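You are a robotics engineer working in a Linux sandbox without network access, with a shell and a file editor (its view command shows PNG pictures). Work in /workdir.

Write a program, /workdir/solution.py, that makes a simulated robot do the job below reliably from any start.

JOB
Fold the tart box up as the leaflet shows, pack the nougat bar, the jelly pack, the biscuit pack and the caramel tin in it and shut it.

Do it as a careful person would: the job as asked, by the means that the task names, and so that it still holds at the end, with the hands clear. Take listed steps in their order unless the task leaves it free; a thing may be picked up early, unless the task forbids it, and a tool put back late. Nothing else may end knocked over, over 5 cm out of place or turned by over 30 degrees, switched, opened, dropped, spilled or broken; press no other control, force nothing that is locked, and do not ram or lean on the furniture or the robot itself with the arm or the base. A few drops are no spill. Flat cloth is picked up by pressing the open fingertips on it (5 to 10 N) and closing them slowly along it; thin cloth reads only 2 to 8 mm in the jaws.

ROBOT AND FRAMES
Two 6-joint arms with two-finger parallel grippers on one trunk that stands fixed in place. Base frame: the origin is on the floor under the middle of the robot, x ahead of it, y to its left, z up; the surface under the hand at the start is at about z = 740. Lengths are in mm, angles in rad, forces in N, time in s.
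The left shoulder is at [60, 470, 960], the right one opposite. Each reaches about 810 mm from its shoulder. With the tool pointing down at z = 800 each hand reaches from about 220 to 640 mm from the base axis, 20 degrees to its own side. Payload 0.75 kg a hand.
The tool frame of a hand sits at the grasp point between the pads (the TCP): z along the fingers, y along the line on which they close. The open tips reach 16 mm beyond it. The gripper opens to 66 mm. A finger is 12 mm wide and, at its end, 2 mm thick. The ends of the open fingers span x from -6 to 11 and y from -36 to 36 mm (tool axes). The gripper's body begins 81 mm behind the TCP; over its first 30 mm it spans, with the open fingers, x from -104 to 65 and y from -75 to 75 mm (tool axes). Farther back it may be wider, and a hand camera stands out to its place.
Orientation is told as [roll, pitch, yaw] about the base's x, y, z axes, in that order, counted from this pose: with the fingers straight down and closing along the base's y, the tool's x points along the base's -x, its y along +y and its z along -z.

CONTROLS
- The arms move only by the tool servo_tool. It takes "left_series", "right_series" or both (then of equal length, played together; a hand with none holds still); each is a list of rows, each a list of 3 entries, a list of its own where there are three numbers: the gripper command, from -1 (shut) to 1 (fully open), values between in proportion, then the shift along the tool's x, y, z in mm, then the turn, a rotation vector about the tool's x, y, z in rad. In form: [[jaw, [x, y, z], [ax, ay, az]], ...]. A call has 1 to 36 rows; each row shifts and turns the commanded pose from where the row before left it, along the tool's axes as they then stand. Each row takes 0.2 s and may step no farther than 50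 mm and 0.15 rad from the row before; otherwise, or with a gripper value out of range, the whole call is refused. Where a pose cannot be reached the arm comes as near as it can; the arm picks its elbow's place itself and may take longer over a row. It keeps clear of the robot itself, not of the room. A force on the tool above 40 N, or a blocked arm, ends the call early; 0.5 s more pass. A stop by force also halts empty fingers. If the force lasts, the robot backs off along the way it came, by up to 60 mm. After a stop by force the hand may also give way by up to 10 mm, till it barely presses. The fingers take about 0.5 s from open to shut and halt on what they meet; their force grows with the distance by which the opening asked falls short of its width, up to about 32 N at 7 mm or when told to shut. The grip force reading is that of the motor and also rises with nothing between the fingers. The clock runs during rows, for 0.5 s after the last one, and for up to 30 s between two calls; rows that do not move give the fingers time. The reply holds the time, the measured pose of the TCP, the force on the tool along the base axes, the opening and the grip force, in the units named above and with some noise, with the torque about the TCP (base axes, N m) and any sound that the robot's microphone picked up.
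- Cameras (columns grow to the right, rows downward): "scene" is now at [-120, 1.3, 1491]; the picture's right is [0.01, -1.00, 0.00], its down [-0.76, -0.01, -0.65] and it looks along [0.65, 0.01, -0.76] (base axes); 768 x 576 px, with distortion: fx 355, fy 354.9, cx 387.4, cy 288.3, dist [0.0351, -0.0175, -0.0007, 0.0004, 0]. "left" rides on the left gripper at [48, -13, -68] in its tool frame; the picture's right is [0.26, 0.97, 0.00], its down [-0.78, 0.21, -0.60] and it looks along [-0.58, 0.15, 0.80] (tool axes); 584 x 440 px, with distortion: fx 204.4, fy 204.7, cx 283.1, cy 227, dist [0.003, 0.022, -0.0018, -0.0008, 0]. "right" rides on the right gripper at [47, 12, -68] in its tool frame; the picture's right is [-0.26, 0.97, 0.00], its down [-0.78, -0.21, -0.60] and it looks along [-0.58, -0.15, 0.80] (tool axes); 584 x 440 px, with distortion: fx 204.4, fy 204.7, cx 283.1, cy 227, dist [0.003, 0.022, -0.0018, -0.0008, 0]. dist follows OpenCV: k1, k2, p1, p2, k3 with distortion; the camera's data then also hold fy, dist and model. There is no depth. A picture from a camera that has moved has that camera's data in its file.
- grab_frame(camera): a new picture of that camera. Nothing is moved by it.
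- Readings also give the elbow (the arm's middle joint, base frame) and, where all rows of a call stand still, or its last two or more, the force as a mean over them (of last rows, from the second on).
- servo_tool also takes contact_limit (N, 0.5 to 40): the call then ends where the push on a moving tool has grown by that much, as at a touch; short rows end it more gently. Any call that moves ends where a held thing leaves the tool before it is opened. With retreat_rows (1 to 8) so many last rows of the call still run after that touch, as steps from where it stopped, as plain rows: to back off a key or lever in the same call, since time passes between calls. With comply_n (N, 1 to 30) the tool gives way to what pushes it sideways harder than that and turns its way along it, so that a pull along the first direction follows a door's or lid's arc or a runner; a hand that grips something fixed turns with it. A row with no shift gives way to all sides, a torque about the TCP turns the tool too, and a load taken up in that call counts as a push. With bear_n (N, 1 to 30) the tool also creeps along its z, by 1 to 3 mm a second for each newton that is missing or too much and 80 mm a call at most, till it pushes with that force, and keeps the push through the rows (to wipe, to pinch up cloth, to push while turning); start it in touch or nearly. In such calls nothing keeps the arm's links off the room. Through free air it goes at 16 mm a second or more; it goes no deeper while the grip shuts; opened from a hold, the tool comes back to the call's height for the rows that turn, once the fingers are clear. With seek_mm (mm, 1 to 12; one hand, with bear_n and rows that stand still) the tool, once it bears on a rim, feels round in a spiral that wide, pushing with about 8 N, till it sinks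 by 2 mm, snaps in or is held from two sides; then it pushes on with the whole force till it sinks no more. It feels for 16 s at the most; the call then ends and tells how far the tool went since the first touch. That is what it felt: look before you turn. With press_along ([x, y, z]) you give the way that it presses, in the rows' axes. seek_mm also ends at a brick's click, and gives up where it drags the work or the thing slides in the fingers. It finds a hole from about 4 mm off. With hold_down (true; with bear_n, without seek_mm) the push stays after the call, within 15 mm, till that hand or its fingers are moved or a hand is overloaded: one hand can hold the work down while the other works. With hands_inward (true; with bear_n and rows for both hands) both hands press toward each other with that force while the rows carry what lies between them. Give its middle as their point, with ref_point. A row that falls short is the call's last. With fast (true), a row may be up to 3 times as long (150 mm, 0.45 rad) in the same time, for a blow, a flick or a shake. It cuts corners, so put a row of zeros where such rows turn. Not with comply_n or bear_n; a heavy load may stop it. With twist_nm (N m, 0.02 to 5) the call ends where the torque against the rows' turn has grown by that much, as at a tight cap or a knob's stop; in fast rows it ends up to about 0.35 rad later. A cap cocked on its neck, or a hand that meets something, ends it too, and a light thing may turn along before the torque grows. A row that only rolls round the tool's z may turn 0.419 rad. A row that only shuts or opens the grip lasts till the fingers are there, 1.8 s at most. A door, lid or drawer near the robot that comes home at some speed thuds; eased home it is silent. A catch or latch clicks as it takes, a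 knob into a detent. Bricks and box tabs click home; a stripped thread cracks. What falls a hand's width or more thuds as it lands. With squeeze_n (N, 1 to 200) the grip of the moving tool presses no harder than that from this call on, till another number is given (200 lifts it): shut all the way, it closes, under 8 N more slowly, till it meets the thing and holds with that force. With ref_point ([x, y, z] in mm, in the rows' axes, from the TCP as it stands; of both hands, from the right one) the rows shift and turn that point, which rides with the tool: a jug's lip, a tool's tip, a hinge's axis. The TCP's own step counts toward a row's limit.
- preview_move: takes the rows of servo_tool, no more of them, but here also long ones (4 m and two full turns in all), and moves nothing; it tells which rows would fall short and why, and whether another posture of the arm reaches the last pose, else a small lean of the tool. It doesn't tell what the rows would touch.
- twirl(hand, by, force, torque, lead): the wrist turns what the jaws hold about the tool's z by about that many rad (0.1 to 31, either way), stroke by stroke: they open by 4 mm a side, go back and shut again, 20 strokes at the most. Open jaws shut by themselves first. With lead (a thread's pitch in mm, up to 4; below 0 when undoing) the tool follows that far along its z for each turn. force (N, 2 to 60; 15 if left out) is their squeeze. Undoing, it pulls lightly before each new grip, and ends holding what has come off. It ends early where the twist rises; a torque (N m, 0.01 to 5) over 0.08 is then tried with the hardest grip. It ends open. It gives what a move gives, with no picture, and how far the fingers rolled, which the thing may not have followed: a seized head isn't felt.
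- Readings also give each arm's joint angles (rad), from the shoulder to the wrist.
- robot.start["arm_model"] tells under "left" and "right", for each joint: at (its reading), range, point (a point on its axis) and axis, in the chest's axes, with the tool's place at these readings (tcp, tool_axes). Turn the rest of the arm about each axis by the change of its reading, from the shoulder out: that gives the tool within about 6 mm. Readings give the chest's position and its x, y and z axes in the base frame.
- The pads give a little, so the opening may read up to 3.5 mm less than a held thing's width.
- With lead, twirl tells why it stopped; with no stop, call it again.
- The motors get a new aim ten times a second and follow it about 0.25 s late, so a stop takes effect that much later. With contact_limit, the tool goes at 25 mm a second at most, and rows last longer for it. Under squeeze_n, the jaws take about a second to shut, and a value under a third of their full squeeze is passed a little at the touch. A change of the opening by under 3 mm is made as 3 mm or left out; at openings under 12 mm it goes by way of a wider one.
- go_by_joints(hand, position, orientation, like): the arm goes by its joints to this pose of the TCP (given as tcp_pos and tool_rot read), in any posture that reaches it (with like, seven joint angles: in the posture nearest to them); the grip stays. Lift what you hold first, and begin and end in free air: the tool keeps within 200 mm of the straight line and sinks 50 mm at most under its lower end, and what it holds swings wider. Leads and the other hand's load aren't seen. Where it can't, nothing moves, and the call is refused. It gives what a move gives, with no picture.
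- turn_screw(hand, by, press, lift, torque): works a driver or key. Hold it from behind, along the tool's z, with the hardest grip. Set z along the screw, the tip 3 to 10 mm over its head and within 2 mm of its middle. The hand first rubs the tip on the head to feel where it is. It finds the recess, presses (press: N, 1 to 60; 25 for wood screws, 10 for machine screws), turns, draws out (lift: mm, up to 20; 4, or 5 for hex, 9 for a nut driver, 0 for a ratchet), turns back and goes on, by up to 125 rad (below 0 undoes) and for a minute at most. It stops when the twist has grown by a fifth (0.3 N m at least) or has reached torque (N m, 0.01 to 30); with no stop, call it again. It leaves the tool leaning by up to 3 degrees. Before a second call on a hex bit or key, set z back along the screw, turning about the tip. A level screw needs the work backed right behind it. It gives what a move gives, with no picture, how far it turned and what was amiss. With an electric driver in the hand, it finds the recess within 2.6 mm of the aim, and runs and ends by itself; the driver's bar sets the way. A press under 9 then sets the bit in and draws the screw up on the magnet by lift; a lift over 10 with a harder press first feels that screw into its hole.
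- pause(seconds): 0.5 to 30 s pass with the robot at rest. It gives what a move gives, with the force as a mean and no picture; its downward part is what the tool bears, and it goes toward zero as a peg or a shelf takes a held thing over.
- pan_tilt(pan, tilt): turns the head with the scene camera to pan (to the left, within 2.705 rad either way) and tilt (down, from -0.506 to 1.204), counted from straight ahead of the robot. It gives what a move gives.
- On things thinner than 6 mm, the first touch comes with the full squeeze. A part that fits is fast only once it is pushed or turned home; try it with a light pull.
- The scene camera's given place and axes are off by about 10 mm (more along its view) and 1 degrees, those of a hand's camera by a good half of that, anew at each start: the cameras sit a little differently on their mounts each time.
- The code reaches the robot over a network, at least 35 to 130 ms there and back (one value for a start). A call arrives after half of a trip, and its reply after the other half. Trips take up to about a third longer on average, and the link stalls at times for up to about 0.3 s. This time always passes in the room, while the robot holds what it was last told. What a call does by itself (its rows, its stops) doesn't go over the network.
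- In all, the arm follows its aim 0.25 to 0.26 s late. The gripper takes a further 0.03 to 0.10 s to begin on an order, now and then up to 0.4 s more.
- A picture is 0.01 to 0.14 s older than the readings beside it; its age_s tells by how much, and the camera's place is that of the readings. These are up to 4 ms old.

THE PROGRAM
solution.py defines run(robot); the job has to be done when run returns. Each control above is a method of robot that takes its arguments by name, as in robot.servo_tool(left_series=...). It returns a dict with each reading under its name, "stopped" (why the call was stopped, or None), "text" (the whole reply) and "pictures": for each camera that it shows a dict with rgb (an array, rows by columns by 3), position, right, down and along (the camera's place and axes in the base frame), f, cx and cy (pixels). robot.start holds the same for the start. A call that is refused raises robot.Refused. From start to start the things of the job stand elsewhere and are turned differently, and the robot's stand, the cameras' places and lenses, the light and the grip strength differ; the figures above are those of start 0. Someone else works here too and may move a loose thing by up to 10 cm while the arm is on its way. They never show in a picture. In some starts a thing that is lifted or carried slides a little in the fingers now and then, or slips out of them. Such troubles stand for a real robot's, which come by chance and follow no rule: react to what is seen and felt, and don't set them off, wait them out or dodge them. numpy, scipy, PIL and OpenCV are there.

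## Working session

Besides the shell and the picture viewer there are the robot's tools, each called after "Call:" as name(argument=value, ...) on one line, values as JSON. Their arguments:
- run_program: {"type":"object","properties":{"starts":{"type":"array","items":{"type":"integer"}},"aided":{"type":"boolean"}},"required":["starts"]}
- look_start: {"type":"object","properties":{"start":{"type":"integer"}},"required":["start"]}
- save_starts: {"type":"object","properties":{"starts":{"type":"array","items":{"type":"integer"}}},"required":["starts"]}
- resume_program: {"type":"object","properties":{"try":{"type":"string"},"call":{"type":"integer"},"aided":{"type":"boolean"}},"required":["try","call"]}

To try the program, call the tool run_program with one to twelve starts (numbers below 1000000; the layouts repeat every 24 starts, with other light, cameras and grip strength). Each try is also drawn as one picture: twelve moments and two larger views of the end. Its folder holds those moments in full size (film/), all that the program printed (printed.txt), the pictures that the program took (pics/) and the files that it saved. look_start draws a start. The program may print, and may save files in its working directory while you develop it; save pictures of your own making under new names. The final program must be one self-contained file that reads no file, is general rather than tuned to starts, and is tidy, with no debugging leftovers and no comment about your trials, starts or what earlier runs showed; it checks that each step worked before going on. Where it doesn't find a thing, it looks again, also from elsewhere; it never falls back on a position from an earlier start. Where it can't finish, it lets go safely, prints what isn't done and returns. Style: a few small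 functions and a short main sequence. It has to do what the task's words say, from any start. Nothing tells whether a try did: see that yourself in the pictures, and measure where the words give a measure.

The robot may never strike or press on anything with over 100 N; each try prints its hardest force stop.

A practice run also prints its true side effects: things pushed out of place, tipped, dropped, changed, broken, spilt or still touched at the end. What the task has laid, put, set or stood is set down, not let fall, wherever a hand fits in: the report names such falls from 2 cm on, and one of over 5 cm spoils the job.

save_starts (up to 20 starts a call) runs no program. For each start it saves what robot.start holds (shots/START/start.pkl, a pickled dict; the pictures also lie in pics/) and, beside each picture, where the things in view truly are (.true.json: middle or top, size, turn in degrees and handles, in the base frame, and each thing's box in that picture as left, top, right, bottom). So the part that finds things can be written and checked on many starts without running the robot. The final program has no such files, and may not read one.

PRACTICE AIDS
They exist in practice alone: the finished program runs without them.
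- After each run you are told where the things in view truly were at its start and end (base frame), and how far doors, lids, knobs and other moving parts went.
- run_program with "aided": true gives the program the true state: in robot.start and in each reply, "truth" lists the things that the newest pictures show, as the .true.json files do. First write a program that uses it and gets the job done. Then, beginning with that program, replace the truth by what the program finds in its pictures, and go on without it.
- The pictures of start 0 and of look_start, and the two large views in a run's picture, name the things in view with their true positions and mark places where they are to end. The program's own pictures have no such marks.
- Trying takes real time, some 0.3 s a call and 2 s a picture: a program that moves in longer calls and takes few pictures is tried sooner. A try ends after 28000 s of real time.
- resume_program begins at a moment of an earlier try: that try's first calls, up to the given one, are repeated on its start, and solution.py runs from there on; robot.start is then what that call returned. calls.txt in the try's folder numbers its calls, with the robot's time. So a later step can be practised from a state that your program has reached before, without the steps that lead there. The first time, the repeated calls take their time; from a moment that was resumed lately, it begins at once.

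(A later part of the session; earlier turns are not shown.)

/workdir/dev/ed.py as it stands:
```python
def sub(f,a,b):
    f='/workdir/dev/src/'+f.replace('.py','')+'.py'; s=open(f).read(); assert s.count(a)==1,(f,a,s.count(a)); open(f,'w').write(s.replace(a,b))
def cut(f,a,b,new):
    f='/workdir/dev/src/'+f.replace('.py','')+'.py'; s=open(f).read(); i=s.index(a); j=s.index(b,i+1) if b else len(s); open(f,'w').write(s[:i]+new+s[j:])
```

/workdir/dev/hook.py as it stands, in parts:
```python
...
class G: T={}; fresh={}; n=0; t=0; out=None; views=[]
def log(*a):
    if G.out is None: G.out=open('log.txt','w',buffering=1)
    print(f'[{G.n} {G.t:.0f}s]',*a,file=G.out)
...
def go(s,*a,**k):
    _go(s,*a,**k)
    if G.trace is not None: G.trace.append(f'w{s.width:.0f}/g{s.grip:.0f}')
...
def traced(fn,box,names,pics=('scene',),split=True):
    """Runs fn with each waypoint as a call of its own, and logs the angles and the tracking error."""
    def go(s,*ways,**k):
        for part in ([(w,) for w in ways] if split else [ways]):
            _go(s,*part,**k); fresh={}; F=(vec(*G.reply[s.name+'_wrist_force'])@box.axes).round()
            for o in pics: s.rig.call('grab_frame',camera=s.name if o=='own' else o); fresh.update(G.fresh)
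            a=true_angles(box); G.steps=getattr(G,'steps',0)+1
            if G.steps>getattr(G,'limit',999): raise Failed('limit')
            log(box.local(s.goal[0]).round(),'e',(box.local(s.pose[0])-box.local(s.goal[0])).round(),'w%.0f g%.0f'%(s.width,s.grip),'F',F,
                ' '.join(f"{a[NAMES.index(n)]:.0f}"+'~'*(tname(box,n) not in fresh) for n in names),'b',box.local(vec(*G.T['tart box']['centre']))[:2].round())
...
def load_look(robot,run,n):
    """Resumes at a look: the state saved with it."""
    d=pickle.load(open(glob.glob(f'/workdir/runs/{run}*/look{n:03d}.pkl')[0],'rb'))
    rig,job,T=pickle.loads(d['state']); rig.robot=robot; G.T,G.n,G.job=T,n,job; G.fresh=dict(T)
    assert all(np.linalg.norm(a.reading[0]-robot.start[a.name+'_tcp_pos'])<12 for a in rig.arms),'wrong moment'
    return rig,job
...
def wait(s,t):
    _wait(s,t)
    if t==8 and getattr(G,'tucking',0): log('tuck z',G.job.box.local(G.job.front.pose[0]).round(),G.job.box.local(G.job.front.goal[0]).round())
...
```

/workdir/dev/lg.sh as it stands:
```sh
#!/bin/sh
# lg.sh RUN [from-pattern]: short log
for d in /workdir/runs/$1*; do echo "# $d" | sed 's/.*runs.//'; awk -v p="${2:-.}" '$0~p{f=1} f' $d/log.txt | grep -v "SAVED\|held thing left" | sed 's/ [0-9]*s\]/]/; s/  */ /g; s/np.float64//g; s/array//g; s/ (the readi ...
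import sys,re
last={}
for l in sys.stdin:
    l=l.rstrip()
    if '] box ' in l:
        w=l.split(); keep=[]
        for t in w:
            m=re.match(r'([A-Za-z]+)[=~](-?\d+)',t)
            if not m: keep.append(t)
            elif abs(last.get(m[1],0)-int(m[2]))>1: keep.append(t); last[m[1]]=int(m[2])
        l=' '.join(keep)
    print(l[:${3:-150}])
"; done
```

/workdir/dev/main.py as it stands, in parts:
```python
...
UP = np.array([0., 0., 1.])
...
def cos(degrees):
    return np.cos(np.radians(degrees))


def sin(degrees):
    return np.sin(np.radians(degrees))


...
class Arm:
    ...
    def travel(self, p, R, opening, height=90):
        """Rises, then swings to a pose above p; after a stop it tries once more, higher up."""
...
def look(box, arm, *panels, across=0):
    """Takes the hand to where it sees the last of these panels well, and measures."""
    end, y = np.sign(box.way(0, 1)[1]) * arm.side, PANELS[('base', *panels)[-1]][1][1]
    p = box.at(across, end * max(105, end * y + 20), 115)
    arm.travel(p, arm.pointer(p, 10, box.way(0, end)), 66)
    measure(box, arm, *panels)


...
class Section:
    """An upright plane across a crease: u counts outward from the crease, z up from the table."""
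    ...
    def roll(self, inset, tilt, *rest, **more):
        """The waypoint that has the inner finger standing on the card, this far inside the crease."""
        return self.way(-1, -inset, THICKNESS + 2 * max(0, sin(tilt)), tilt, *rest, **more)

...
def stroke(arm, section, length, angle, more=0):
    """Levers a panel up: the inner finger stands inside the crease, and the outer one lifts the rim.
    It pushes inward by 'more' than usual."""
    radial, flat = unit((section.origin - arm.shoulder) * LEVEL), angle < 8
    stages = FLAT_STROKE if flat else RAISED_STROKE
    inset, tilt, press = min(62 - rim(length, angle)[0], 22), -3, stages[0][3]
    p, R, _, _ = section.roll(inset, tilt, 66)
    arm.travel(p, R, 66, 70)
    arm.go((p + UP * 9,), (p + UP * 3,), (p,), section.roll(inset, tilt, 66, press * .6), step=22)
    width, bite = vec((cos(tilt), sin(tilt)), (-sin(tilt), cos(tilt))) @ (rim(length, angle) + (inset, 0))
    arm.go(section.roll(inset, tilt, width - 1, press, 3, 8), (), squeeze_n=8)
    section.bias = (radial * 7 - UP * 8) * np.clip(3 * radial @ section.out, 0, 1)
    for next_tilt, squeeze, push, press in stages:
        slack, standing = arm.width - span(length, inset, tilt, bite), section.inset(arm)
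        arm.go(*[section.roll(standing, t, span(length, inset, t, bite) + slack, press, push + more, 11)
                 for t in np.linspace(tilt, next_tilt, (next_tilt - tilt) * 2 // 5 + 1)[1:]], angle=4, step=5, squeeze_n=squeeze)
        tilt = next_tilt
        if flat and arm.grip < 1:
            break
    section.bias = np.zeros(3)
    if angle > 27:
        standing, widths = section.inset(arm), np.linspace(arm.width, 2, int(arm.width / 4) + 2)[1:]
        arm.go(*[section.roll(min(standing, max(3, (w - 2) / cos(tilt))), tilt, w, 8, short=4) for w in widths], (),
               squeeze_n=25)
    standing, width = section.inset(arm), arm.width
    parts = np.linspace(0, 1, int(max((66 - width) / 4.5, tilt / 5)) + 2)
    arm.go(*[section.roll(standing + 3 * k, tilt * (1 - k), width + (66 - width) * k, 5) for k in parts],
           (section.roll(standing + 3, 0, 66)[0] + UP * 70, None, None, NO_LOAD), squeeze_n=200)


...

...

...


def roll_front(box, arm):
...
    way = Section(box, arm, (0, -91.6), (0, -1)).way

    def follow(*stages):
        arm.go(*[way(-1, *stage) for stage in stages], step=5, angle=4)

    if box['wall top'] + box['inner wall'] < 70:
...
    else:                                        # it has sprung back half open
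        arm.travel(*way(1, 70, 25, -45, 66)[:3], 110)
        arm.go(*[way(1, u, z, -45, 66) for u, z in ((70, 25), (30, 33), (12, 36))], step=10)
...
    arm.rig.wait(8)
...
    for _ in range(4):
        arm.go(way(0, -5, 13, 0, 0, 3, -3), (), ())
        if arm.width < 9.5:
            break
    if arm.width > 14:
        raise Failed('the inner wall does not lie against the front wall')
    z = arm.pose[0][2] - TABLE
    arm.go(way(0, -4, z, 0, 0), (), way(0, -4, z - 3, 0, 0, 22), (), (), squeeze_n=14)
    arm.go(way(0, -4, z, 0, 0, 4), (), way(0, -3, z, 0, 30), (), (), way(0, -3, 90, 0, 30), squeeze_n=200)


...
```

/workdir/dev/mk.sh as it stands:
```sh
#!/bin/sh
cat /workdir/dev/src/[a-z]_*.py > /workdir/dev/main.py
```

```bash
cd /workdir/dev; cat > e6.py <<'E'
from ed import *
cut('g_moves',"def roll_front(","    for _ in range(4):\n        arm.go(way(0, -5, 13",'''def raise_front(box, arm):
    """Slides a fingertip under the lifted inner wall and swings the whole front up, so that it stays half raised."""
    def under(a, r):
        return Section(box, arm, (0, -91.6), (0, -1)).way(1, r * cos(a), 1.8 + r * sin(a), -45, 30)

    p, R, _, _ = under(0, 120)
    arm.travel(p, R, 30)
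    arm.go((p + UP * 10,), (p,), under(0, 103), under(5, 100), step=15)
    arm.go(*[under(a, 96) for a in (*range(12, 85, 8), *range(76, 40, -8))], under(42, 135), step=12)


def roll_front(box, arm):
    """Pushes the half raised front upright and rolls it over the ears, pressing close to the narrow wall top so that
    both its creases bend. Then the jaws pinch the two walls together and push down, which draws the tabs into their slots."""
    way = Section(box, arm, (0, -91.6), (0, -1)).way

    def follow(*stages):
        arm.go(*[way(-1, *stage) for stage in stages], step=5, angle=4)

    if box['wall top'] + box['inner wall'] < 70:
        arm.travel(*way(-1, 125, 25, -36, 0)[:3])
        arm.go(*[way(-1, u, z, -36, 0) for u, z in ((125, 25), (85, 35), (60, 55))], way(-1, 30, 70, -36, 30), step=12)
        follow((8, 73, -36, 45), (-7, 72, -38, 45, 3, 6), (-14, 66, -40, 42, 6, 6))
    else:                                        # it has sprung back half open
        arm.travel(*way(1, 70, 25, -45, 66)[:3], 110)
        arm.go(*[way(1, u, z, -45, 66) for u, z in ((70, 25), (30, 33), (12, 36))], step=10)
    follow((-19, 58, -42, 38, 9, 3), (-20, 51, -40, 34, 9), (-20, 44, -30, 30, 8, -2))
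    arm.rig.wait(8)
    follow((-23, 35, -12, 28, 5, -2), (-27, 27, -4, 30, 4, -2), (-24, 21, 0, 27, 2, -2), (-18, 18, 0, 21, 1, -3), (-13, 17, 0, 16, 1, -3))
''')
sub('g_moves',"section.roll(inset, tilt, 66, press - 4)","section.roll(inset, tilt, 66, press * .6)")
E
python3 e6.py; sh mk.sh; cd ..; grep -n "see\|stroke" runs/117_start10/log.txt | sed -n '/iw/p' | head -4;  cat > solution.py <<'E'
import sys; sys.path.insert(0,'/workdir/dev')
from hook import *
def run(robot):
    for r,n in (('117_start11',346),('117_start12',352),('117_start10',330)):
        try: rig,job=load_look(robot,r,n); break
        except (AssertionError,IndexError): pass
    box=job.box; N=['front wall','wall top','inner wall']
    try:
        raise_front(box,job.front); look(box,job.front,'inner wall','front wall')
        traced(lambda:roll_front(box,job.front),box,N,pics=('scene',))
        look(box,job.front,'inner wall','front wall')
    except Failed as e: log(e)
E
python3 -c "import solution"
cat > dev/tr.sh <<'E'
#!/bin/sh
sh /workdir/dev/lg.sh $1 . 300 | grep -v " e left\| e right" | sed 's/\. */ /g; s/\[ */[/g; s/ *\]/]/g; s/^\[[0-9]*\] //; s/\[-*0 /[/; s/ e \[-*[0-9]* / e[/; s/ F \[-*[0-9]* / F[/; s/ b \[/ b[/'
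E
```

```text
52:[314 637s] see 416 85 269   iw8
55:[341 698s] see 417 84 269   fw52 wt44(58) iw62(46)
57:[352 732s] see 416 84 269   fw88 iw86(98)
58:[361 749s] see 416 84 269   fw88 iw88(93)
```

Call:
resume_program(try="117_start11", call=346, aided=true)

```text
start 11: the program ran to its end; ended at 728 s after 63 calls; force stops 0; side effects: tart box front is still touched; tart box inner is still touched; picture: runs/124_start11/film.png
truly, at the start (base frame, mm): tart box middle [364.0, 1.0, 741.0], turned -150.0 degrees; nougat bar middle [649.0, 242.0, 749.0], turned -46.0 degrees; tart box inside top [365.0, -1.0, 743.0], turned -150.0 degrees; jelly pack middle [344.0, 315.0, 749.0], turned 61.0 degrees; biscuit pack middle [291.0, -323.0, 749.0], turned 0.0 degrees; caramel tin middle [387.0, -412.0, 749.0], turned -37.0 degrees; tart box front wall middle [306.0, 103.0, 741.0], turned to -0.0 degrees (shut 90.0, open 0.0); tart box wall top middle [291.0, 128.0, 741.0], turned to -0.0 degrees (shut 90.0, open 0.0); tart box inner wall middle [277.0, 152.0, 741.0], turned to 0.0 degrees (shut 90.0, open 0.0); tart box left front ear middle [403.0, 158.0, 741.0], turned to -0.0 degrees (shut 90.0, open 0.0); tart box right front ear middle [208.0, 47.0, 741.0], turned to -0.0 degrees (shut 90.0, open 0.0); tart box left side middle [461.0, 56.0, 741.0], turned to 0.0 degrees (shut 90.0, open 0.0); tart box right lid wing middle [391.0, -252.0, 741.0], turned to 0.0 degrees (shut 90.0, open 0.0); tart box right back ear middle [325.0, -156.0, 741.0], turned to 0.0 degrees (shut 90.0, open 0.0); tart box lid middle [478.0, -198.0, 741.0], turned to 0.0 degrees (shut 90.0, open 0.0); tart box back wall middle [422.0, -101.0, 741.0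], turned to -0.0 degrees (shut 90.0, open 0.0)
truly, at the end (base frame, mm): tart box middle [413.0, 85.0, 741.0], turned -177.0 degrees; nougat bar middle [480.0, 384.0, 749.0], turned -36.0 degrees; tart box inside top [413.0, 83.0, 743.0], turned -177.0 degrees; jelly pack middle [366.0, 383.0, 749.0], turned 73.0 degrees; biscuit pack middle [372.0, -488.0, 749.0], turned -31.0 degrees; caramel tin middle [489.0, -445.0, 749.0], turned -17.0 degrees; tart box inner wall middle [408.0, 162.0, 769.0], turned to 73.0 degrees (shut 90.0, open 0.0); tart box wall top middle [408.0, 174.0, 793.0], turned to 89.6 degrees (shut 90.0, open 0.0); tart box front wall middle [408.0, 177.0, 767.0], turned to 88.8 degrees (shut 90.0, open 0.0); tart box left front ear middle [464.0, 176.0, 766.0], turned to 89.6 degrees (shut 90.0, open 0.0); tart box right front ear middle [351.0, 170.0, 767.0], turned to 89.5 degrees (shut 90.0, open 0.0); tart box left back ear middle [475.0, 1.0, 766.0], turned to 92.9 degrees (shut 90.0, open 0.0); tart box right back ear middle [360.0, -7.0, 767.0], turned to 89.7 degrees (shut 90.0, open 0.0); tart box back wall middle [420.0, -32.0, 741.0], turned to 0.0 degrees (shut 90.0, open 0.0); tart box left side middle [499.0, 90.0, 767.0], turned to 91.5 degrees (shut 90.0, open 0.0); tart box right side middle [327.0, 80.0, 767.0], turned to 90.0 degrees (shut 90.0, open 0.0)
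truly, parts that move: tart box front wall turns from 90 (shut) to 0 (open) degrees: -0 at the start, -0 to 90.6 on the way, 88.8 at the end; tart box wall top turns from 90 (shut) to 0 (open) degrees: -0 at the start, -0 to 97.6 on the way, 89.6 at the end; tart box inner wall turns from 90 (shut) to 0 (open) degrees: 0 at the start, 0 to 73 on the way, 73 at the end; tart box left front ear turns from 90 (shut) to 0 (open) degrees: -0 at the start, -0 to 90.4 on the way, 89.6 at the end; tart box right front ear turns from 90 (shut) to 0 (open) degrees: -0 at the start, -0 to 90.1 on the way, 89.5 at the end; tart box left side turns from 90 (shut) to 0 (open) degrees: 0 at the start, 0 to 91.9 on the way, 91.5 at the end; tart box right lid wing turns from 90 (shut) to 0 (open) degrees: 0 at the start, 0 to 0 on the way, 0 at the end; tart box right back ear turns from 90 (shut) to 0 (open) degrees: 0 at the start, 0 to 89.7 on the way, 89.7 at the end
```

```bash
cd /workdir; sh dev/tr.sh 124
```

```text
124_start11
see 417 82 273 fw28 iw22(19)
[-217 25] e[2 0] w0 g24 F[-2 4] 29 1 19 b[-5 -3]
[-177 35] e[2 2] w0 g25 F[-0 -4] 29 1 19 b[-5 -3]
[-152 55] e[-1 2] w0 g25 F[-1 -5] 42 2 21 b[-5 -3]
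[-134 61] e[-1 2] w30 g0 F[-3 -4] 62 4 23 b[-5 -3]
[-118 60] e[-2 1] w45 g0 F[-6 3] 78 5 24 b[-5 -3]
[-102 58] e[1 0] w44 g0 F[-7 4] 90 8 27 b[-5 -3]
[-94 53] e[1 1] w41 g0 F[-7 8] 91 21 39 b[-5 -3]
[-87 45] e[0 1] w38 g1 F[-5 10] 90 46 40 b[-5 -3]
[-85 40] e[-2 -1] w34 g2 F[-2 8] 88 74 39 b[-5 -3]
[-85 37] e[-3 3] w31 g1 F[-2 4] 86 84 36 b[-5 -3]
[-82 32] e[-2 2] w28 g1 F[-3 8] 88 97 40 b[-5 -3]
[-80 26] e[-2 2] w31 g1 F[-4 6] 88 97 43 b[-5 -3]
[-81 21] e[-0 4] w27 g1 F[-4 6] 88 98 50 b[-5 -3]
[-84 18] e[1 5] w20 g5 F[-4 9] 89 97 62 b[-5 -3]
[-87 17] e[3 6] w20 g19 F[8 16] 89 96 64 b[-5 -3]
[-87 13] e[3 10] w19 g33 F[4 22] 89 93 68 b[-5 -3]
[-87 13] e[2 10] w19 g32 F[4 22] 89 93 68 b[-5 -3]
[-87 13] e[2 10] w18 g32 F[4 22] 89 93 68 b[-5 -3]
[-87 13] e[2 10] w18 g32 F[3 22] 89 92 69 b[-5 -3]
[-87 13] e[2 10] w18 g31 F[3 22] 89 92 70 b[-5 -3]
[-87 13] e[2 10] w18 g32 F[-5 18] 89 92 70 b[-5 -3]
[-87 13] e[3 10] w18 g31 F[-6 18] 89 91 71 b[-5 -3]
[-87 13] e[3 10] w18 g31 F[-5 18] 89 91 71 b[-4 -3]
[-87 13] e[3 10] w18 g31 F[-4 18] 89 91 72 b[-4 -3]
[-87 13] e[3 10] w18 g30 F[-5 18] 89 90 72 b[-4 -3]
[-87 13] e[3 10] w18 g30 F[-5 18] 89 90 72 b[-4 -3]
[-87 13] e[3 10] w18 g30 F[-5 18] 89 90 73 b[-4 -3]
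the inner wall does not lie against the front wall
```

```bash
cd /workdir/dev; cat > e7.py <<'E'
from ed import *
cut('g_moves',"    follow((-19, 58, -42","    if arm.width > 14",'''    follow((-19, 58, -42, 36, 9, 3), (-20, 53, -40, 32, 9))
    arm.rig.wait(8)
    follow((-32, 47, -34, 44, 5, 3), (-44, 38, -28, 54, 4, 2), (-39, 28, -18, 45, 3, -1), (-33, 21, -6, 37, 2, -2),
           (-27, 17, 0, 31, 0, -3), (-19, 16, 0, 22, -3, -3), (-12, 16, 0, 15, -5, -3))
    for _ in range(4):
        arm.go(way(0, -5, 16, 0, 0, -4, -3), (), ())
        if arm.width < 9.5:
            break
''')
E
python3 e7.py; sh mk.sh; cd ..; sed -i "s/('117_start10',330)/('117_start10',323)/" solution.py; ls runs/117_start10/look3[12]*; python3 -c "import solution"
```

```text
runs/117_start10/look314.pkl
runs/117_start10/look323.pkl
```

Call:
resume_program(try="117_start11", call=346, aided=true)

```text
start 11: the program ran to its end; ended at 728 s after 65 calls; force stops 0; side effects: tart box is still touched; tart box front is still touched; tart box inner is still touched; picture: runs/125_start11/film.png
truly, at the start (base frame, mm): tart box middle [364.0, 1.0, 741.0], turned -150.0 degrees; nougat bar middle [649.0, 242.0, 749.0], turned -46.0 degrees; tart box inside top [365.0, -1.0, 743.0], turned -150.0 degrees; jelly pack middle [344.0, 315.0, 749.0], turned 61.0 degrees; biscuit pack middle [291.0, -323.0, 749.0], turned 0.0 degrees; caramel tin middle [387.0, -412.0, 749.0], turned -37.0 degrees; tart box front wall middle [306.0, 103.0, 741.0], turned to -0.0 degrees (shut 90.0, open 0.0); tart box wall top middle [291.0, 128.0, 741.0], turned to -0.0 degrees (shut 90.0, open 0.0); tart box inner wall middle [277.0, 152.0, 741.0], turned to 0.0 degrees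 (shut 90.0, open 0.0); tart box left front ear middle [403.0, 158.0, 741.0], turned to -0.0 degrees (shut 90.0, open 0.0); tart box right front ear middle [208.0, 47.0, 741.0], turned to -0.0 degrees (shut 90.0, open 0.0); tart box left side middle [461.0, 56.0, 741.0], turned to 0.0 degrees (shut 90.0, open 0.0); tart box right lid wing middle [391.0, -252.0, 741.0], turned to 0.0 degrees (shut 90.0, open 0.0); tart box right back ear middle [325.0, -156.0, 741.0], turned to 0.0 degrees (shut 90.0, open 0.0); tart box lid middle [478.0, -198.0, 741.0], turned to 0.0 degrees (shut 90.0, open 0.0); tart box back wall middle [422.0, -101.0, 741.0], turned to -0.0 degrees (shut 90.0, open 0.0)
truly, at the end (base frame, mm): tart box middle [412.0, 86.0, 741.0], turned -177.0 degrees; nougat bar middle [480.0, 384.0, 749.0], turned -36.0 degrees; tart box inside top [412.0, 84.0, 743.0], turned -177.0 degrees; jelly pack middle [366.0, 383.0, 749.0], turned 73.0 degrees; biscuit pack middle [372.0, -488.0, 749.0], turned -31.0 degrees; caramel tin middle [489.0, -445.0, 749.0], turned -17.0 degrees; tart box inner wall middle [407.0, 164.0, 769.0], turned to 78.2 degrees (shut 90.0, open 0.0); tart box front wall middle [407.0, 178.0, 767.0], turned to 88.7 degrees (shut 90.0, open 0.0); tart box wall top middle [407.0, 175.0, 793.0], turned to 86.1 degrees (shut 90.0, open 0.0); tart box left front ear middle [463.0, 178.0, 766.0], turned to 89.6 degrees (shut 90.0, open 0.0); tart box right front ear middle [350.0, 171.0, 767.0], turned to 89.5 degrees (shut 90.0, open 0.0); tart box left back ear middle [475.0, 3.0, 766.0], turned to 92.9 degrees (shut 90.0, open 0.0); tart box right back ear middle [360.0, -6.0, 767.0], turned to 89.7 degrees (shut 90.0, open 0.0);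 tart box back wall middle [419.0, -31.0, 741.0], turned to 0.0 degrees (shut 90.0, open 0.0); tart box left side middle [498.0, 91.0, 767.0], turned to 91.5 degrees (shut 90.0, open 0.0); tart box right side middle [326.0, 81.0, 767.0], turned to 90.0 degrees (shut 90.0, open 0.0)
truly, parts that move: tart box front wall turns from 90 (shut) to 0 (open) degrees: -0 at the start, -0 to 90.6 on the way, 88.7 at the end; tart box wall top turns from 90 (shut) to 0 (open) degrees: -0 at the start, -0 to 97.4 on the way, 86.1 at the end; tart box inner wall turns from 90 (shut) to 0 (open) degrees: 0 at the start, 0 to 78.2 on the way, 78.2 at the end; tart box left front ear turns from 90 (shut) to 0 (open) degrees: -0 at the start, -0 to 90.3 on the way, 89.6 at the end; tart box right front ear turns from 90 (shut) to 0 (open) degrees: -0 at the start, -0 to 91.4 on the way, 89.5 at the end; tart box left side turns from 90 (shut) to 0 (open) degrees: 0 at the start, 0 to 91.9 on the way, 91.5 at the end; tart box right lid wing turns from 90 (shut) to 0 (open) degrees: 0 at the start, 0 to 0 on the way, 0 at the end; tart box right back ear turns from 90 (shut) to 0 (open) degrees: 0 at the start, 0 to 89.7 on the way, 89.7 at the end
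```

Call:
resume_program(try="117_start10", call=323, aided=true)

```text
start 10: the program ran to its end; ended at 729 s after 71 calls; force stops 0; side effects: tart box is still touched; picture: runs/126_start10/film.png
truly, at the start (base frame, mm): tart box middle [451.0, 57.0, 741.0], turned 174.0 degrees; nougat bar middle [430.0, 361.0, 749.0], turned -80.0 degrees; tart box inside top [450.0, 55.0, 743.0], turned 174.0 degrees; jelly pack middle [586.0, 295.0, 749.0], turned 179.0 degrees; biscuit pack middle [676.0, -292.0, 749.0], turned -151.0 degrees; caramel tin middle [402.0, -385.0, 749.0], turned -108.0 degrees; tart box right lid wing middle [325.0, -163.0, 741.0], turned to 0.0 degrees (shut 90.0, open 0.0); tart box right back ear middle [327.0, -47.0, 741.0], turned to 0.0 degrees (shut 90.0, open 0.0); tart box lid middle [426.0, -171.0, 741.0], turned to 0.0 degrees (shut 90.0, open 0.0); tart box right front ear middle [352.0, 186.0, 741.0], turned to -0.0 degrees (shut 90.0, open 0.0); tart box back wall middle [438.0, -60.0, 741.0], turned to -0.0 degrees (shut 90.0, open 0.0); tart box right side middle [339.0, 69.0, 741.0], turned to 0.0 degrees (shut 90.0, open 0.0); tart box lid flap middle [415.0, -278.0, 741.0], turned to 0.0 degrees (shut 90.0, open 0.0); tart box front wall middle [463.0, 174.0, 741.0], turned to -0.0 degrees (shut 90.0, open 0.0); tart box wall top middle [466.0, 202.0, 741.0], turned to -0.0 degrees (shut 90.0, open 0.0); tart box inner wall middle [469.0, 231.0, 741.0], turned to 0.0 degrees (shut 90.0, open 0.0)
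truly, at the end (base frame, mm): tart box middle [413.0, 82.0, 741.0], turned 179.0 degrees; nougat bar middle [432.0, 376.0, 749.0], turned -78.0 degrees; tart box inside top [413.0, 80.0, 743.0], turned 179.0 degrees; jelly pack middle [488.0, 478.0, 749.0], turned -161.0 degrees; biscuit pack middle [482.0, -485.0, 749.0], turned -170.0 degrees; caramel tin middle [402.0, -385.0, 749.0], turned -108.0 degrees; tart box left back ear middle [469.0, -5.0, 766.0], turned to 94.5 degrees (shut 90.0, open 0.0); tart box right back ear middle [353.0, -6.0, 768.0], turned to 89.6 degrees (shut 90.0, open 0.0); tart box back wall middle [411.0, -36.0, 741.0], turned to 0.0 degrees (shut 90.0, open 0.0); tart box left side middle [498.0, 81.0, 767.0], turned to 91.8 degrees (shut 90.0, open 0.0); tart box right side middle [326.0, 83.0, 767.0], turned to 88.3 degrees (shut 90.0, open 0.0); tart box left front ear middle [470.0, 171.0, 766.0], turned to 86.9 degrees (shut 90.0, open 0.0); tart box right front ear middle [356.0, 172.0, 768.0], turned to 87.5 degrees (shut 90.0, open 0.0); tart box front wall middle [414.0, 199.0, 742.0], turned to 0.0 degrees (shut 90.0, open 0.0); tart box wall top middle [415.0, 228.0, 742.0], turned to 0.1 degrees (shut 90.0, open 0.0); tart box inner wall middle [415.0, 256.0, 745.0], turned to 7.9 degrees (shut 90.0, open 0.0)
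truly, parts that move: tart box right lid wing turns from 90 (shut) to 0 (open) degrees: 0 at the start, 0 to 0.1 on the way, 0.1 at the end; tart box right back ear turns from 90 (shut) to 0 (open) degrees: 0 at the start, -30.5 to 151.6 on the way, 89.6 at the end; tart box lid turns from 90 (shut) to 0 (open) degrees: 0 at the start, -0.1 to 0 on the way, -0 at the end; tart box right front ear turns from 90 (shut) to 0 (open) degrees: -0 at the start, -30.6 to 147.7 on the way, 87.5 at the end; tart box back wall turns from 90 (shut) to 0 (open) degrees: -0 at the start, -0 to 0.1 on the way, 0 at the end; tart box right side turns from 90 (shut) to 0 (open) degrees: 0 at the start, 0 to 147.4 on the way, 88.3 at the end; tart box lid flap turns from 90 (shut) to 0 (open) degrees: 0 at the start, 0 to 0 on the way, 0 at the end; tart box front wall turns from 90 (shut) to 0 (open) degrees: -0 at the start, -0.1 to 0.1 on the way, 0 at the end
```

```bash
cd /workdir; sh dev/tr.sh 125 | awk 'NR<3||NR>7' | uniq -f2 ; sh dev/tr.sh 126 | awk 'NR<3||NR>7'| uniq -f2
```

```text
125_start11
see 417 82 273 fw28 iw22(19)
[-102 58] e[1 1] w44 g0 F[-7 4] 90 8 27 b[-5 -3]
[-94 53] e[1 1] w41 g0 F[-8 9] 91 20 39 b[-5 -3]
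[-86 46] e[-0 1] w37 g2 F[-4 10] 90 45 40 b[-5 -3]
[-84 43] e[-1 0] w32 g3 F[-2 9] 88 63 40 b[-5 -3]
[-78 35] e[2 1] w44 g1 F[-5 6] 89 72 33 b[-5 -3]
[-71 25] e[2 2] w54 g1 F[-5 6] 89 74 38 b[-5 -3]
[-74 21] e[-1 1] w44 g1 F[-4 4] 90 90 40 b[-5 -3]
[-77 19] e[-3 2] w38 g1 F[-4 4] 88 96 45 b[-5 -3]
[-80 17] e[-1 4] w31 g2 F[-3 4] 88 97 52 b[-5 -3]
[-84 16] e[1 4] w22 g4 F[6 8] 89 97 62 b[-5 -3]
[-87 16] e[4 3] w20 g28 F[9 9] 89 91 71 b[-5 -3]
[-87 16] e[2 4] w19 g27 F[3 5] 89 90 73 b[-5 -4]
[-87 16] e[2 4] w19 g26 F[3 5] 89 89 74 b[-5 -4]
[-87 16] e[2 4] w19 g26 F[2 6] 89 89 74 b[-5 -4]
[-87 16] e[2 3] w19 g26 F[3 6] 89 88 75 b[-5 -4]
[-87 16] e[1 3] w19 g25 F[1 6] 89 88 75 b[-5 -4]
[-87 16] e[1 3] w18 g25 F[2 5] 89 88 76 b[-5 -4]
[-87 16] e[1 3] w18 g25 F[3 6] 89 87 76 b[-5 -4]
[-87 16] e[1 4] w18 g26 F[3 6] 89 87 77 b[-5 -4]
[-87 16] e[1 4] w18 g24 F[2 6] 89 87 77 b[-5 -4]
[-87 16] e[1 4] w18 g24 F[3 6] 89 86 78 b[-5 -4]
the inner wall does not lie against the front wall
126_start10
see 425 81 269 E 6 3 0 3 fw16(0) iw4(8)
[-102 58] e[18 -1] w45 g0 F[-3 3] 0 0 8 b[-12 -1]
[-94 53] e[15 -6] w42 g0 F[-3 4] 0 0 8 b[-12 -1]
[-86 46] e[10 -11] w36 g0 F[-4 3] 0 0 8 b[-12 -1]
[-84 43] e[3 -12] w32 g0 F[3 -5] 0 0 8 b[-12 -1]
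[-78 35] e[12 -5] w44 g0 F[-3 3] 0 0 8 b[-12 -1]
[-71 25] e[11 -4] w54 g0 F[-5 3] 0 0 8 b[-12 -1]
[-74 21] e[6 -5] w45 g0 F[-5 1] 0 0 8 b[-12 -1]
[-77 19] e[5 -4] w37 g0 F[-6 2] 0 0 8 b[-12 -1]
[-80 17] e[4 -0] w31 g0 F[-7 1] 0 0 8 b[-12 -1]
[-84 16] e[6 1] w22 g0 F[7 -4] 0 0 8 b[-12 -1]
[-87 16] e[7 3] w15 g0 F[6 -4] 0 0 8 b[-12 -1]
[-87 16] e[7 3] w1 g33 F[4 -1] 0 0 8 b[-12 -1]
[-87 16] e[6 3] w1 g33 F[8 0] 0 0 8 b[-12 -1]
[-87 16] e[6 3] w1 g33 F[6 -1] 0 0 8 b[-12 -1]
[-88 19] e[7 0] w1 g13 F[8 0] 0 0 8 b[-12 -1]
[-88 19] e[7 0] w1 g14 F[4 -0] 0 0 8 b[-12 -1]
[-88 16] e[7 2] w1 g14 F[1 28] 0 0 8 b[-12 -1]
[-88 16] e[7 2] w1 g13 F[6 12] 0 0 8 b[-12 -1]
[-88 16] e[7 2] w1 g14 F[6 10] 0 0 8 b[-12 -1]
[-88 19] e[6 -1] w1 g33 F[2 0] 0 0 8 b[-12 -1]
[-88 19] e[6 -0] w1 g33 F[2 0] 0 0 8 b[-12 -1]
[-89 19] e[9 -0] w30 g0 F[1 -4] 0 0 8 b[-12 -1]
[-89 19] e[9 0] w30 g0 F[2 -4] 0 0 8 b[-12 -1]
[-89 90] e[9 1] w30 g0 F[-0 -4] 0 0 8 b[-12 -1]
see 428 81 268 E 9 3 -0 3 fw14(0) iw2(8)
```

```bash
cd /workdir; ls; wc -l dev/src/*.py; cat solution.py; cat dev/src/a_base.py dev/src/b_arm.py
```

```text
dev
pics
runs
shots
solution.py
start0
view
   58 dev/src/a_base.py
  275 dev/src/b_arm.py
  139 dev/src/c_see.py
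  246 dev/src/d_card.py
   70 dev/src/e_cal.py
   45 dev/src/f_things.py
  317 dev/src/g_moves.py
  174 dev/src/h_pack.py
  148 dev/src/z_main.py
 1472 total
import sys; sys.path.insert(0,'/workdir/dev')
from hook import *
def run(robot):
    for r,n in (('117_start11',346),('117_start12',352),('117_start10',323)):
        try: rig,job=load_look(robot,r,n); break
        except (AssertionError,IndexError): pass
    box=job.box; N=['front wall','wall top','inner wall']
    try:
        raise_front(box,job.front); look(box,job.front,'inner wall','front wall')
        traced(lambda:roll_front(box,job.front),box,N,pics=('scene',))
        look(box,job.front,'inner wall','front wall')
    except Failed as e: log(e)
"""Folds a tart box from its flat blank, packs four things in it and shuts it.

Lengths are in mm, forces in N and angles in degrees; joint angles are in rad.
The box's own axes are X (across it, away from the robot), Y (from the front wall towards the lid) and Z (up).
"""
import contextlib
import copy
import itertools
import re

import cv2
import numpy as np
from scipy.ndimage import map_coordinates
from scipy.spatial.transform import Rotation

TABLE = 740.
UP = np.array([0., 0., 1.])
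LEVEL = np.array([1., 1., 0.])
NO_LOAD = np.zeros(6)


class Failed(Exception):
    """A move or a step did not work."""


def vec(*numbers):
    return np.array(numbers, float)


def unit(v):
    return v / np.linalg.norm(v, axis=-1, keepdims=True)


def cos(degrees):
    return np.cos(np.radians(degrees))


def sin(degrees):
    return np.sin(np.radians(degrees))


def spin(rotation_vector):
    return Rotation.from_rotvec(rotation_vector).as_matrix()


def turn_between(old, new):
    """Rotation vector, along the old axes, that turns them into the new ones."""
    return Rotation.from_matrix(old.T @ new).as_rotvec()


def attitude(along, across, housing):
    """Tool axes: fingers along one way, closing across another, the camera's housing towards the third."""
    z = unit(along)
    y = unit(across - z * (across @ z))
    x = np.cross(y, z)
    return np.column_stack([x, y, z] if x @ housing < 0 else [-x, -y, z])


# ---------------------------------------------------------------- the robot

TIP = vec(3.9, 0, 15.5)                          # between the fingertips, in the tool frame
WRIST = 215.                                     # from the fingertips back to the wrist's centre
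MOVING = [0, 1, 3, 4, 5, 6]                      # the joints that an arm really has
STIFFNESS = vec(150, 265, 230, 40, 110, 40)      # N m per rad
DOWNWARD = np.diag([-1., 1., -1.])


class Arm:
    """A soft arm. Poses are those of the fingertips; a waypoint is (position, axes, opening, load)."""

    def __init__(self, rig, name, start):
        model, chest = start['arm_model'][name], vec(*start['chest position'])
        self.rig, self.name = rig, name
        self.model_joints = np.array(model['at'])[MOVING]
        self.model_pose = vec(*model['tcp']) + chest, Rotation.from_matrix(np.array(model['tool_axes']).T).as_matrix()
        self.pivots, self.axes = np.array(model['point'])[MOVING] + chest, unit(np.array(model['axis'])[MOVING])
        self.limits = np.array(model['range'])[MOVING].T + [[.02], [-.02]]
        self.shoulder = self.pivots[1]
        self.side = np.sign(self.shoulder[1])
        self.errors = np.zeros(12)               # of the joint readings, then of the camera's place and axes
        self.gains = np.ones(3)                  # of the camera's colours
        self.heading = np.zeros(6)               # the way each joint moved last
        self.read(start)
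        self.restart(unsure=False)
        self.opening, self.carrying = self.width, False
        (p, R), camera = self.reading, View(start['pictures'][name], self)
        self.mount = (camera.position - p) @ R, R.T @ camera.axes

    def chain(self, joints):
        """The TCP's position and axes, its Jacobian and the joints' pivots."""
        R, shift, pivots, axes = np.eye(3), np.zeros(3), [], []
        for axis, pivot, turn in zip(self.axes, self.pivots, spin(self.axes * (joints - self.model_joints)[:, None])):
            pivots.append(R @ pivot + shift)
            axes.append(R @ axis)
            shift, R = shift + R @ (pivot - turn @ pivot), R @ turn
        p, pivots, axes = R @ self.model_pose[0] + shift, np.array(pivots), np.array(axes)
        return p, R @ self.model_pose[1], np.vstack([np.cross(axes, p - pivots).T, axes.T]), pivots

    def read(self, reply):
        """Takes over a reply's readings; the tool's pose refines the coarser joint angles."""
        self.reading = (vec(*reply[self.name + '_tcp_pos']),
                        Rotation.from_euler('xyz', reply[self.name + '_tool_rot']).as_matrix() @ DOWNWARD)
        self.width, self.grip, self.force = (reply[self.name + k] for k in ('_grip_width', '_grasp_force', '_wrist_force'))
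        joints, weight = np.array(reply[self.name + '_joint angles'])[MOVING], np.repeat([10., 2500.], 3)
        p, R, J, _ = self.chain(joints)
        J, miss = J * weight[:, None], np.r_[self.reading[0] - p, R @ turn_between(R, self.reading[1])] * weight
        self.joints = joints + np.linalg.solve(J.T @ J + np.eye(6) * 2000 ** 2, J.T @ miss)

    def restart(self, unsure):
        self.command, self.aim, self.load, self.unsure = self.reading, self.joints.copy(), NO_LOAD, unsure
        self.pinning = False

    def tips(self, joints):
        p, R, _, _ = self.chain(joints + self.errors[:6])
        return p + R @ TIP, R

    @property
    def pose(self):
        return self.tips(self.joints)

    @property
    def goal(self):
        return self.tips(self.aim)

    def camera(self, view=None):
        """The hand camera's true place and axes, for a view or else in the tool frame."""
        p, R = self.chain(view.joints + self.errors[:6])[:2] if view else (np.zeros(3), np.eye(3))
        return p + R @ (self.mount[0] + self.errors[6:9]), R @ spin(self.errors[9:]) @ self.mount[1]

    def solve(self, p, R, joints):
        """Joint readings for a pose, searched from the given ones; None where it is out of reach."""
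        weight = np.repeat([1., 200.], 3)
        for _ in range(80):
            now, axes, J, _ = self.chain(joints + self.errors[:6])
            J, miss = J * weight[:, None], np.r_[p - R @ TIP - now, axes @ turn_between(axes, R)] * weight
            if abs(miss).max() < .02:
                break
            step = np.linalg.solve(J.T @ J + 4 * np.eye(6), J.T @ miss)
            joints = np.clip(joints + step * min(1, .3 / abs(step).max()), *self.limits)
        return joints if np.linalg.norm(miss) < 2 else None

    def posture(self, p, R):
        """Joint readings for a pose with the elbow up and the wrist bent downward."""
        x, y, _ = p - R[:, 2] * WRIST - self.shoulder
        for roll in (0, -2.2, 2.2):
            joints = self.solve(p, R, vec(-np.arctan2(y, x), .5, 1.3, 0, 1.1, roll))
            if joints is not None:
                return joints
        raise Failed(f'the {self.name} hand cannot reach {np.round(p)}')

    def lead(self, joints, load):
        """How far the command has to lie beyond these joint angles, for friction, sag and the load on the tips."""
        p, R, J, pivots = self.chain(joints)

        def lever(joint, point):
            return -np.cross(J[3:, joint], point - pivots[joint])[2] / 500

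        upper = vec(lever(1, pivots[2]), lever(1, pivots[4]), lever(1, p))
        lower = vec(lever(2, pivots[4]), lever(2, p))
        sag = vec(-.6, upper @ (6.2, 23.4, 2.2) - 16.6, lower @ (-33.4, 6.3) + 11.5,
                  23 * lever(3, p) + 1.6, 8 * lever(4, p) + 3, -2)
        friction = vec(2.7, 10.5 + 4.4 * upper.sum(), np.clip(15 - 6.7 * lower.sum(), 5, 10), 3.3, 3.9, 3.4)
        wrench = np.r_[load[:3], load[3:] + np.cross(R @ TIP, load[:3])]
        return (friction * self.heading - sag + J.T @ wrench / STIFFNESS) / 1000

    def line(self, waypoints, step=30, angle=6):
        """A path of (joints, opening, load) along straight lines; what a waypoint leaves out stays as it is."""
        (p, R), joints, opening, load, path = self.goal, self.aim, self.opening, self.load, []
        for waypoint in waypoints:
            P, Q, opening, new_load = [old if new is None else new
                                       for old, new in zip((p, R, opening, load), (*waypoint, None, None, None, None))]
            new_load, turn = np.r_[new_load, np.zeros(6 - len(new_load))], turn_between(R, Q)
            sizes = np.linalg.norm([(P - p) / step, np.degrees(turn) / angle, (new_load - load)[:3] / 5], axis=1)
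            for part in np.linspace(0, 1, int(max(sizes) - 1e-3) + 2)[1:]:
                joints = self.solve(p + (P - p) * part, R @ spin(turn * part), joints)
                if joints is None:
                    raise Failed(f'the {self.name} hand cannot reach {np.round(P)}')
                path.append((joints, opening, load + (new_load - load) * part))
            p, R, load = P, Q, new_load
        return path

    def swing(self, p, R, opening):
        """A path by the joints through free air, whose height changes evenly."""
        end, path = self.posture(p, R), []
        count = int(max(abs(end - self.aim) / vec(.07, .07, .08, .12, .12, .13))) + 2
        for joints, height in zip(np.linspace(self.aim, end, count)[1:], np.linspace(self.goal[0][2], p[2], count)[1:]):
            now, axes = self.tips(joints)
            level = self.solve(vec(*now[:2], height), axes, joints)
            path.append((joints if level is None or abs(level - joints).max() > .4 else level, opening, NO_LOAD))
        return path

    def rows(self, path):
        """The rows for servo_tool, each with the number of the path's step that it belongs to."""
        (p, R), resting, rows = self.command, self.joints, []
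        for number, (joints, opening, load) in enumerate(path):
            moves = abs(joints - resting) > .002
            self.heading = np.where(moves, np.sign(joints - resting), self.heading)
            resting = np.where(moves, joints, resting)
            P, Q, _, _ = self.chain(joints + self.lead(joints, load))
            turn, jaw = turn_between(R, Q), float(np.clip(opening / 33 - 1, -1, 1))
            count = int(max(np.linalg.norm(P - p) / 49, np.linalg.norm(turn) / .148)) + 1
            for _ in range(count):
                rows.append((number, [jaw, ((P - p) @ R / count).tolist(), (turn / count).tolist()]))
                R = R @ spin(turn / count)
            p, R, self.aim, self.opening, self.load = P, Q, joints, opening, load
        self.command = p, R
        return rows

    def go(self, *waypoints, step=30, angle=6, **options):
        self.rig.play({self: self.line(waypoints, step, angle)}, **options)

    def rise(self, height=90):
        p, self.pinning = self.goal[0], False
        if p[2] < TABLE + height - 5:
            self.go((None, None, None, NO_LOAD), (vec(*p[:2], TABLE + height),))

    def back_out(self):
        """Sets down what it carries, lets go, and withdraws along the fingers or else upward."""
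        if self.carrying and self.width > 15:
            with contextlib.suppress(Failed):
                self.go((vec(*self.goal[0][:2], TABLE + 8), None, 0), contact_limit=10)
        (p, R), self.carrying = self.goal, False
        if p[2] < TABLE + 85:
            self.go((None, None, min(66, self.width + 12), NO_LOAD), (), squeeze_n=200)
            if self.solve(p - R[:, 2] * 45, R, self.aim) is not None:
                self.go((p - R[:, 2] * 45,), step=15)
            self.rise()

    def find_command(self):
        """After a stop the commanded pose is only roughly known; rocking every joint to and fro shows it."""
        rocked = np.clip(self.aim + .05 * np.sign(self.chain(self.aim)[2][2] + 1e-6), *self.limits)
        for weight, joints in ((1, rocked), (.5, self.aim)):
            self.rig.play({self: [(joints, self.opening, NO_LOAD)] * 3})
            (p, R), (P, Q) = self.command, self.chain(self.joints + self.lead(self.joints, NO_LOAD))[:2]
            self.command = p + (P - p) * weight, R @ spin(turn_between(R, Q) * weight)
        self.unsure = False

    def travel(self, p, R, opening, height=90):
        """Rises, then swings to a pose above p; after a stop it tries once more, higher up."""
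        def hop(height):
            self.rise(height)
            if self.unsure:
                self.find_command()
            self.rig.play({self: self.swing(vec(*p[:2], max(p[2], TABLE + height)), R, opening)})

        try:
            hop(height)
        except Failed:
            hop(height + 30)

    def pointer(self, p, lean=0, away=None):
        """Axes for poking at p: the wrist leans 'away' or to the shoulder, at least as far as the reach asks."""
        home = (self.shoulder - p) * LEVEL
        away = unit(home) if away is None else away
        while np.linalg.norm(home - away * WRIST * sin(lean)) > 555 and (lean < 47 or away @ unit(home) < .999):
            lean, away = (lean + 1, away) if lean < 47 else (lean, unit(away + unit(home) * .04))
        return attitude(-away * sin(lean) - UP * cos(lean), np.cross(UP, away), UP - away)

    def park(self):
        p = vec(290, self.side * 520, 930)
        if np.linalg.norm(self.goal[0] - p) > 15:
            self.travel(p, self.pointer(p), 66)


class Head:
    """The scene camera, with the errors of its given place and axes."""
    name, joints = 'scene', None

    def __init__(self):
        self.errors, self.gains = np.zeros(6), np.ones(3)

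    def camera(self, view):
        return view.given[0] + self.errors[:3], spin(self.errors[3:]) @ view.given[1]


class Rig:
    """The robot's two arms and its head."""

    def __init__(self, robot):
        self.robot, self.head, self.clicks = robot, Head(), 0
        self.anchor = None                       # the hand that is to hold the box down, with its place and force
        self.arms = Arm(self, 'left', robot.start), Arm(self, 'right', robot.start)

    def call(self, control, **arguments):
        try:
            reply = getattr(self.robot, control)(**arguments)
        except self.robot.Refused as refusal:
            raise Failed(f'{control} was refused: {refusal}')
        if 'left_tcp_pos' in reply:
            for arm in self.arms:
                arm.read(reply)
        self.clicks += sum(line.count('click') for line in reply['text'].splitlines() if 'heard' in line)
        return reply

    def play(self, paths, **options):
        """Runs a path for one arm or for both."""
        rows = {arm: arm.rows(path) for arm, path in paths.items()}
        length = max(map(len, rows.values()))
        for series in rows.values():
            number, (jaw, _, _) = series[-1]
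            series += [(number, [jaw, [0, 0, 0], [0, 0, 0]])] * (length - len(series))
        for first in range(0, length, 36):
            reply = self.call('servo_tool', **options, **{
                arm.name + '_series': [row for _, row in series[first:first + 36]] for arm, series in rows.items()})
            if reply['stopped'] or 'out of reach' in reply['text']:
                for arm in self.arms:
                    if arm in rows or f'({arm.name} hand)' in reply['text']:
                        arm.restart(unsure=True)
                if 'left the tool' not in reply['text']:
                    raise Failed(reply['stopped'] or 'a pose was out of reach')
                reached = first + int(re.search(r'in row (\d+)', reply['text'])[1]) - 1
                return self.play({arm: paths[arm][rows[arm][reached][0]:] for arm in rows}, **options)

    def back_out(self):
        for arm in self.arms:
            if not arm.pinning:
                with contextlib.suppress(Failed):
                    arm.back_out()

    def park(self):
        """Takes both hands out of the head's sight of the table."""
        self.anchor = None
        for arm in sorted(self.arms, key=lambda arm: arm.pinning):
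            arm.park()

    def wait(self, seconds):
        self.call('pause', seconds=seconds)

    def view(self, owner):
        """A new picture from the head or from a hand."""
        return View(self.call('grab_frame', camera=owner.name)['pictures'][owner.name], owner).placed()
```

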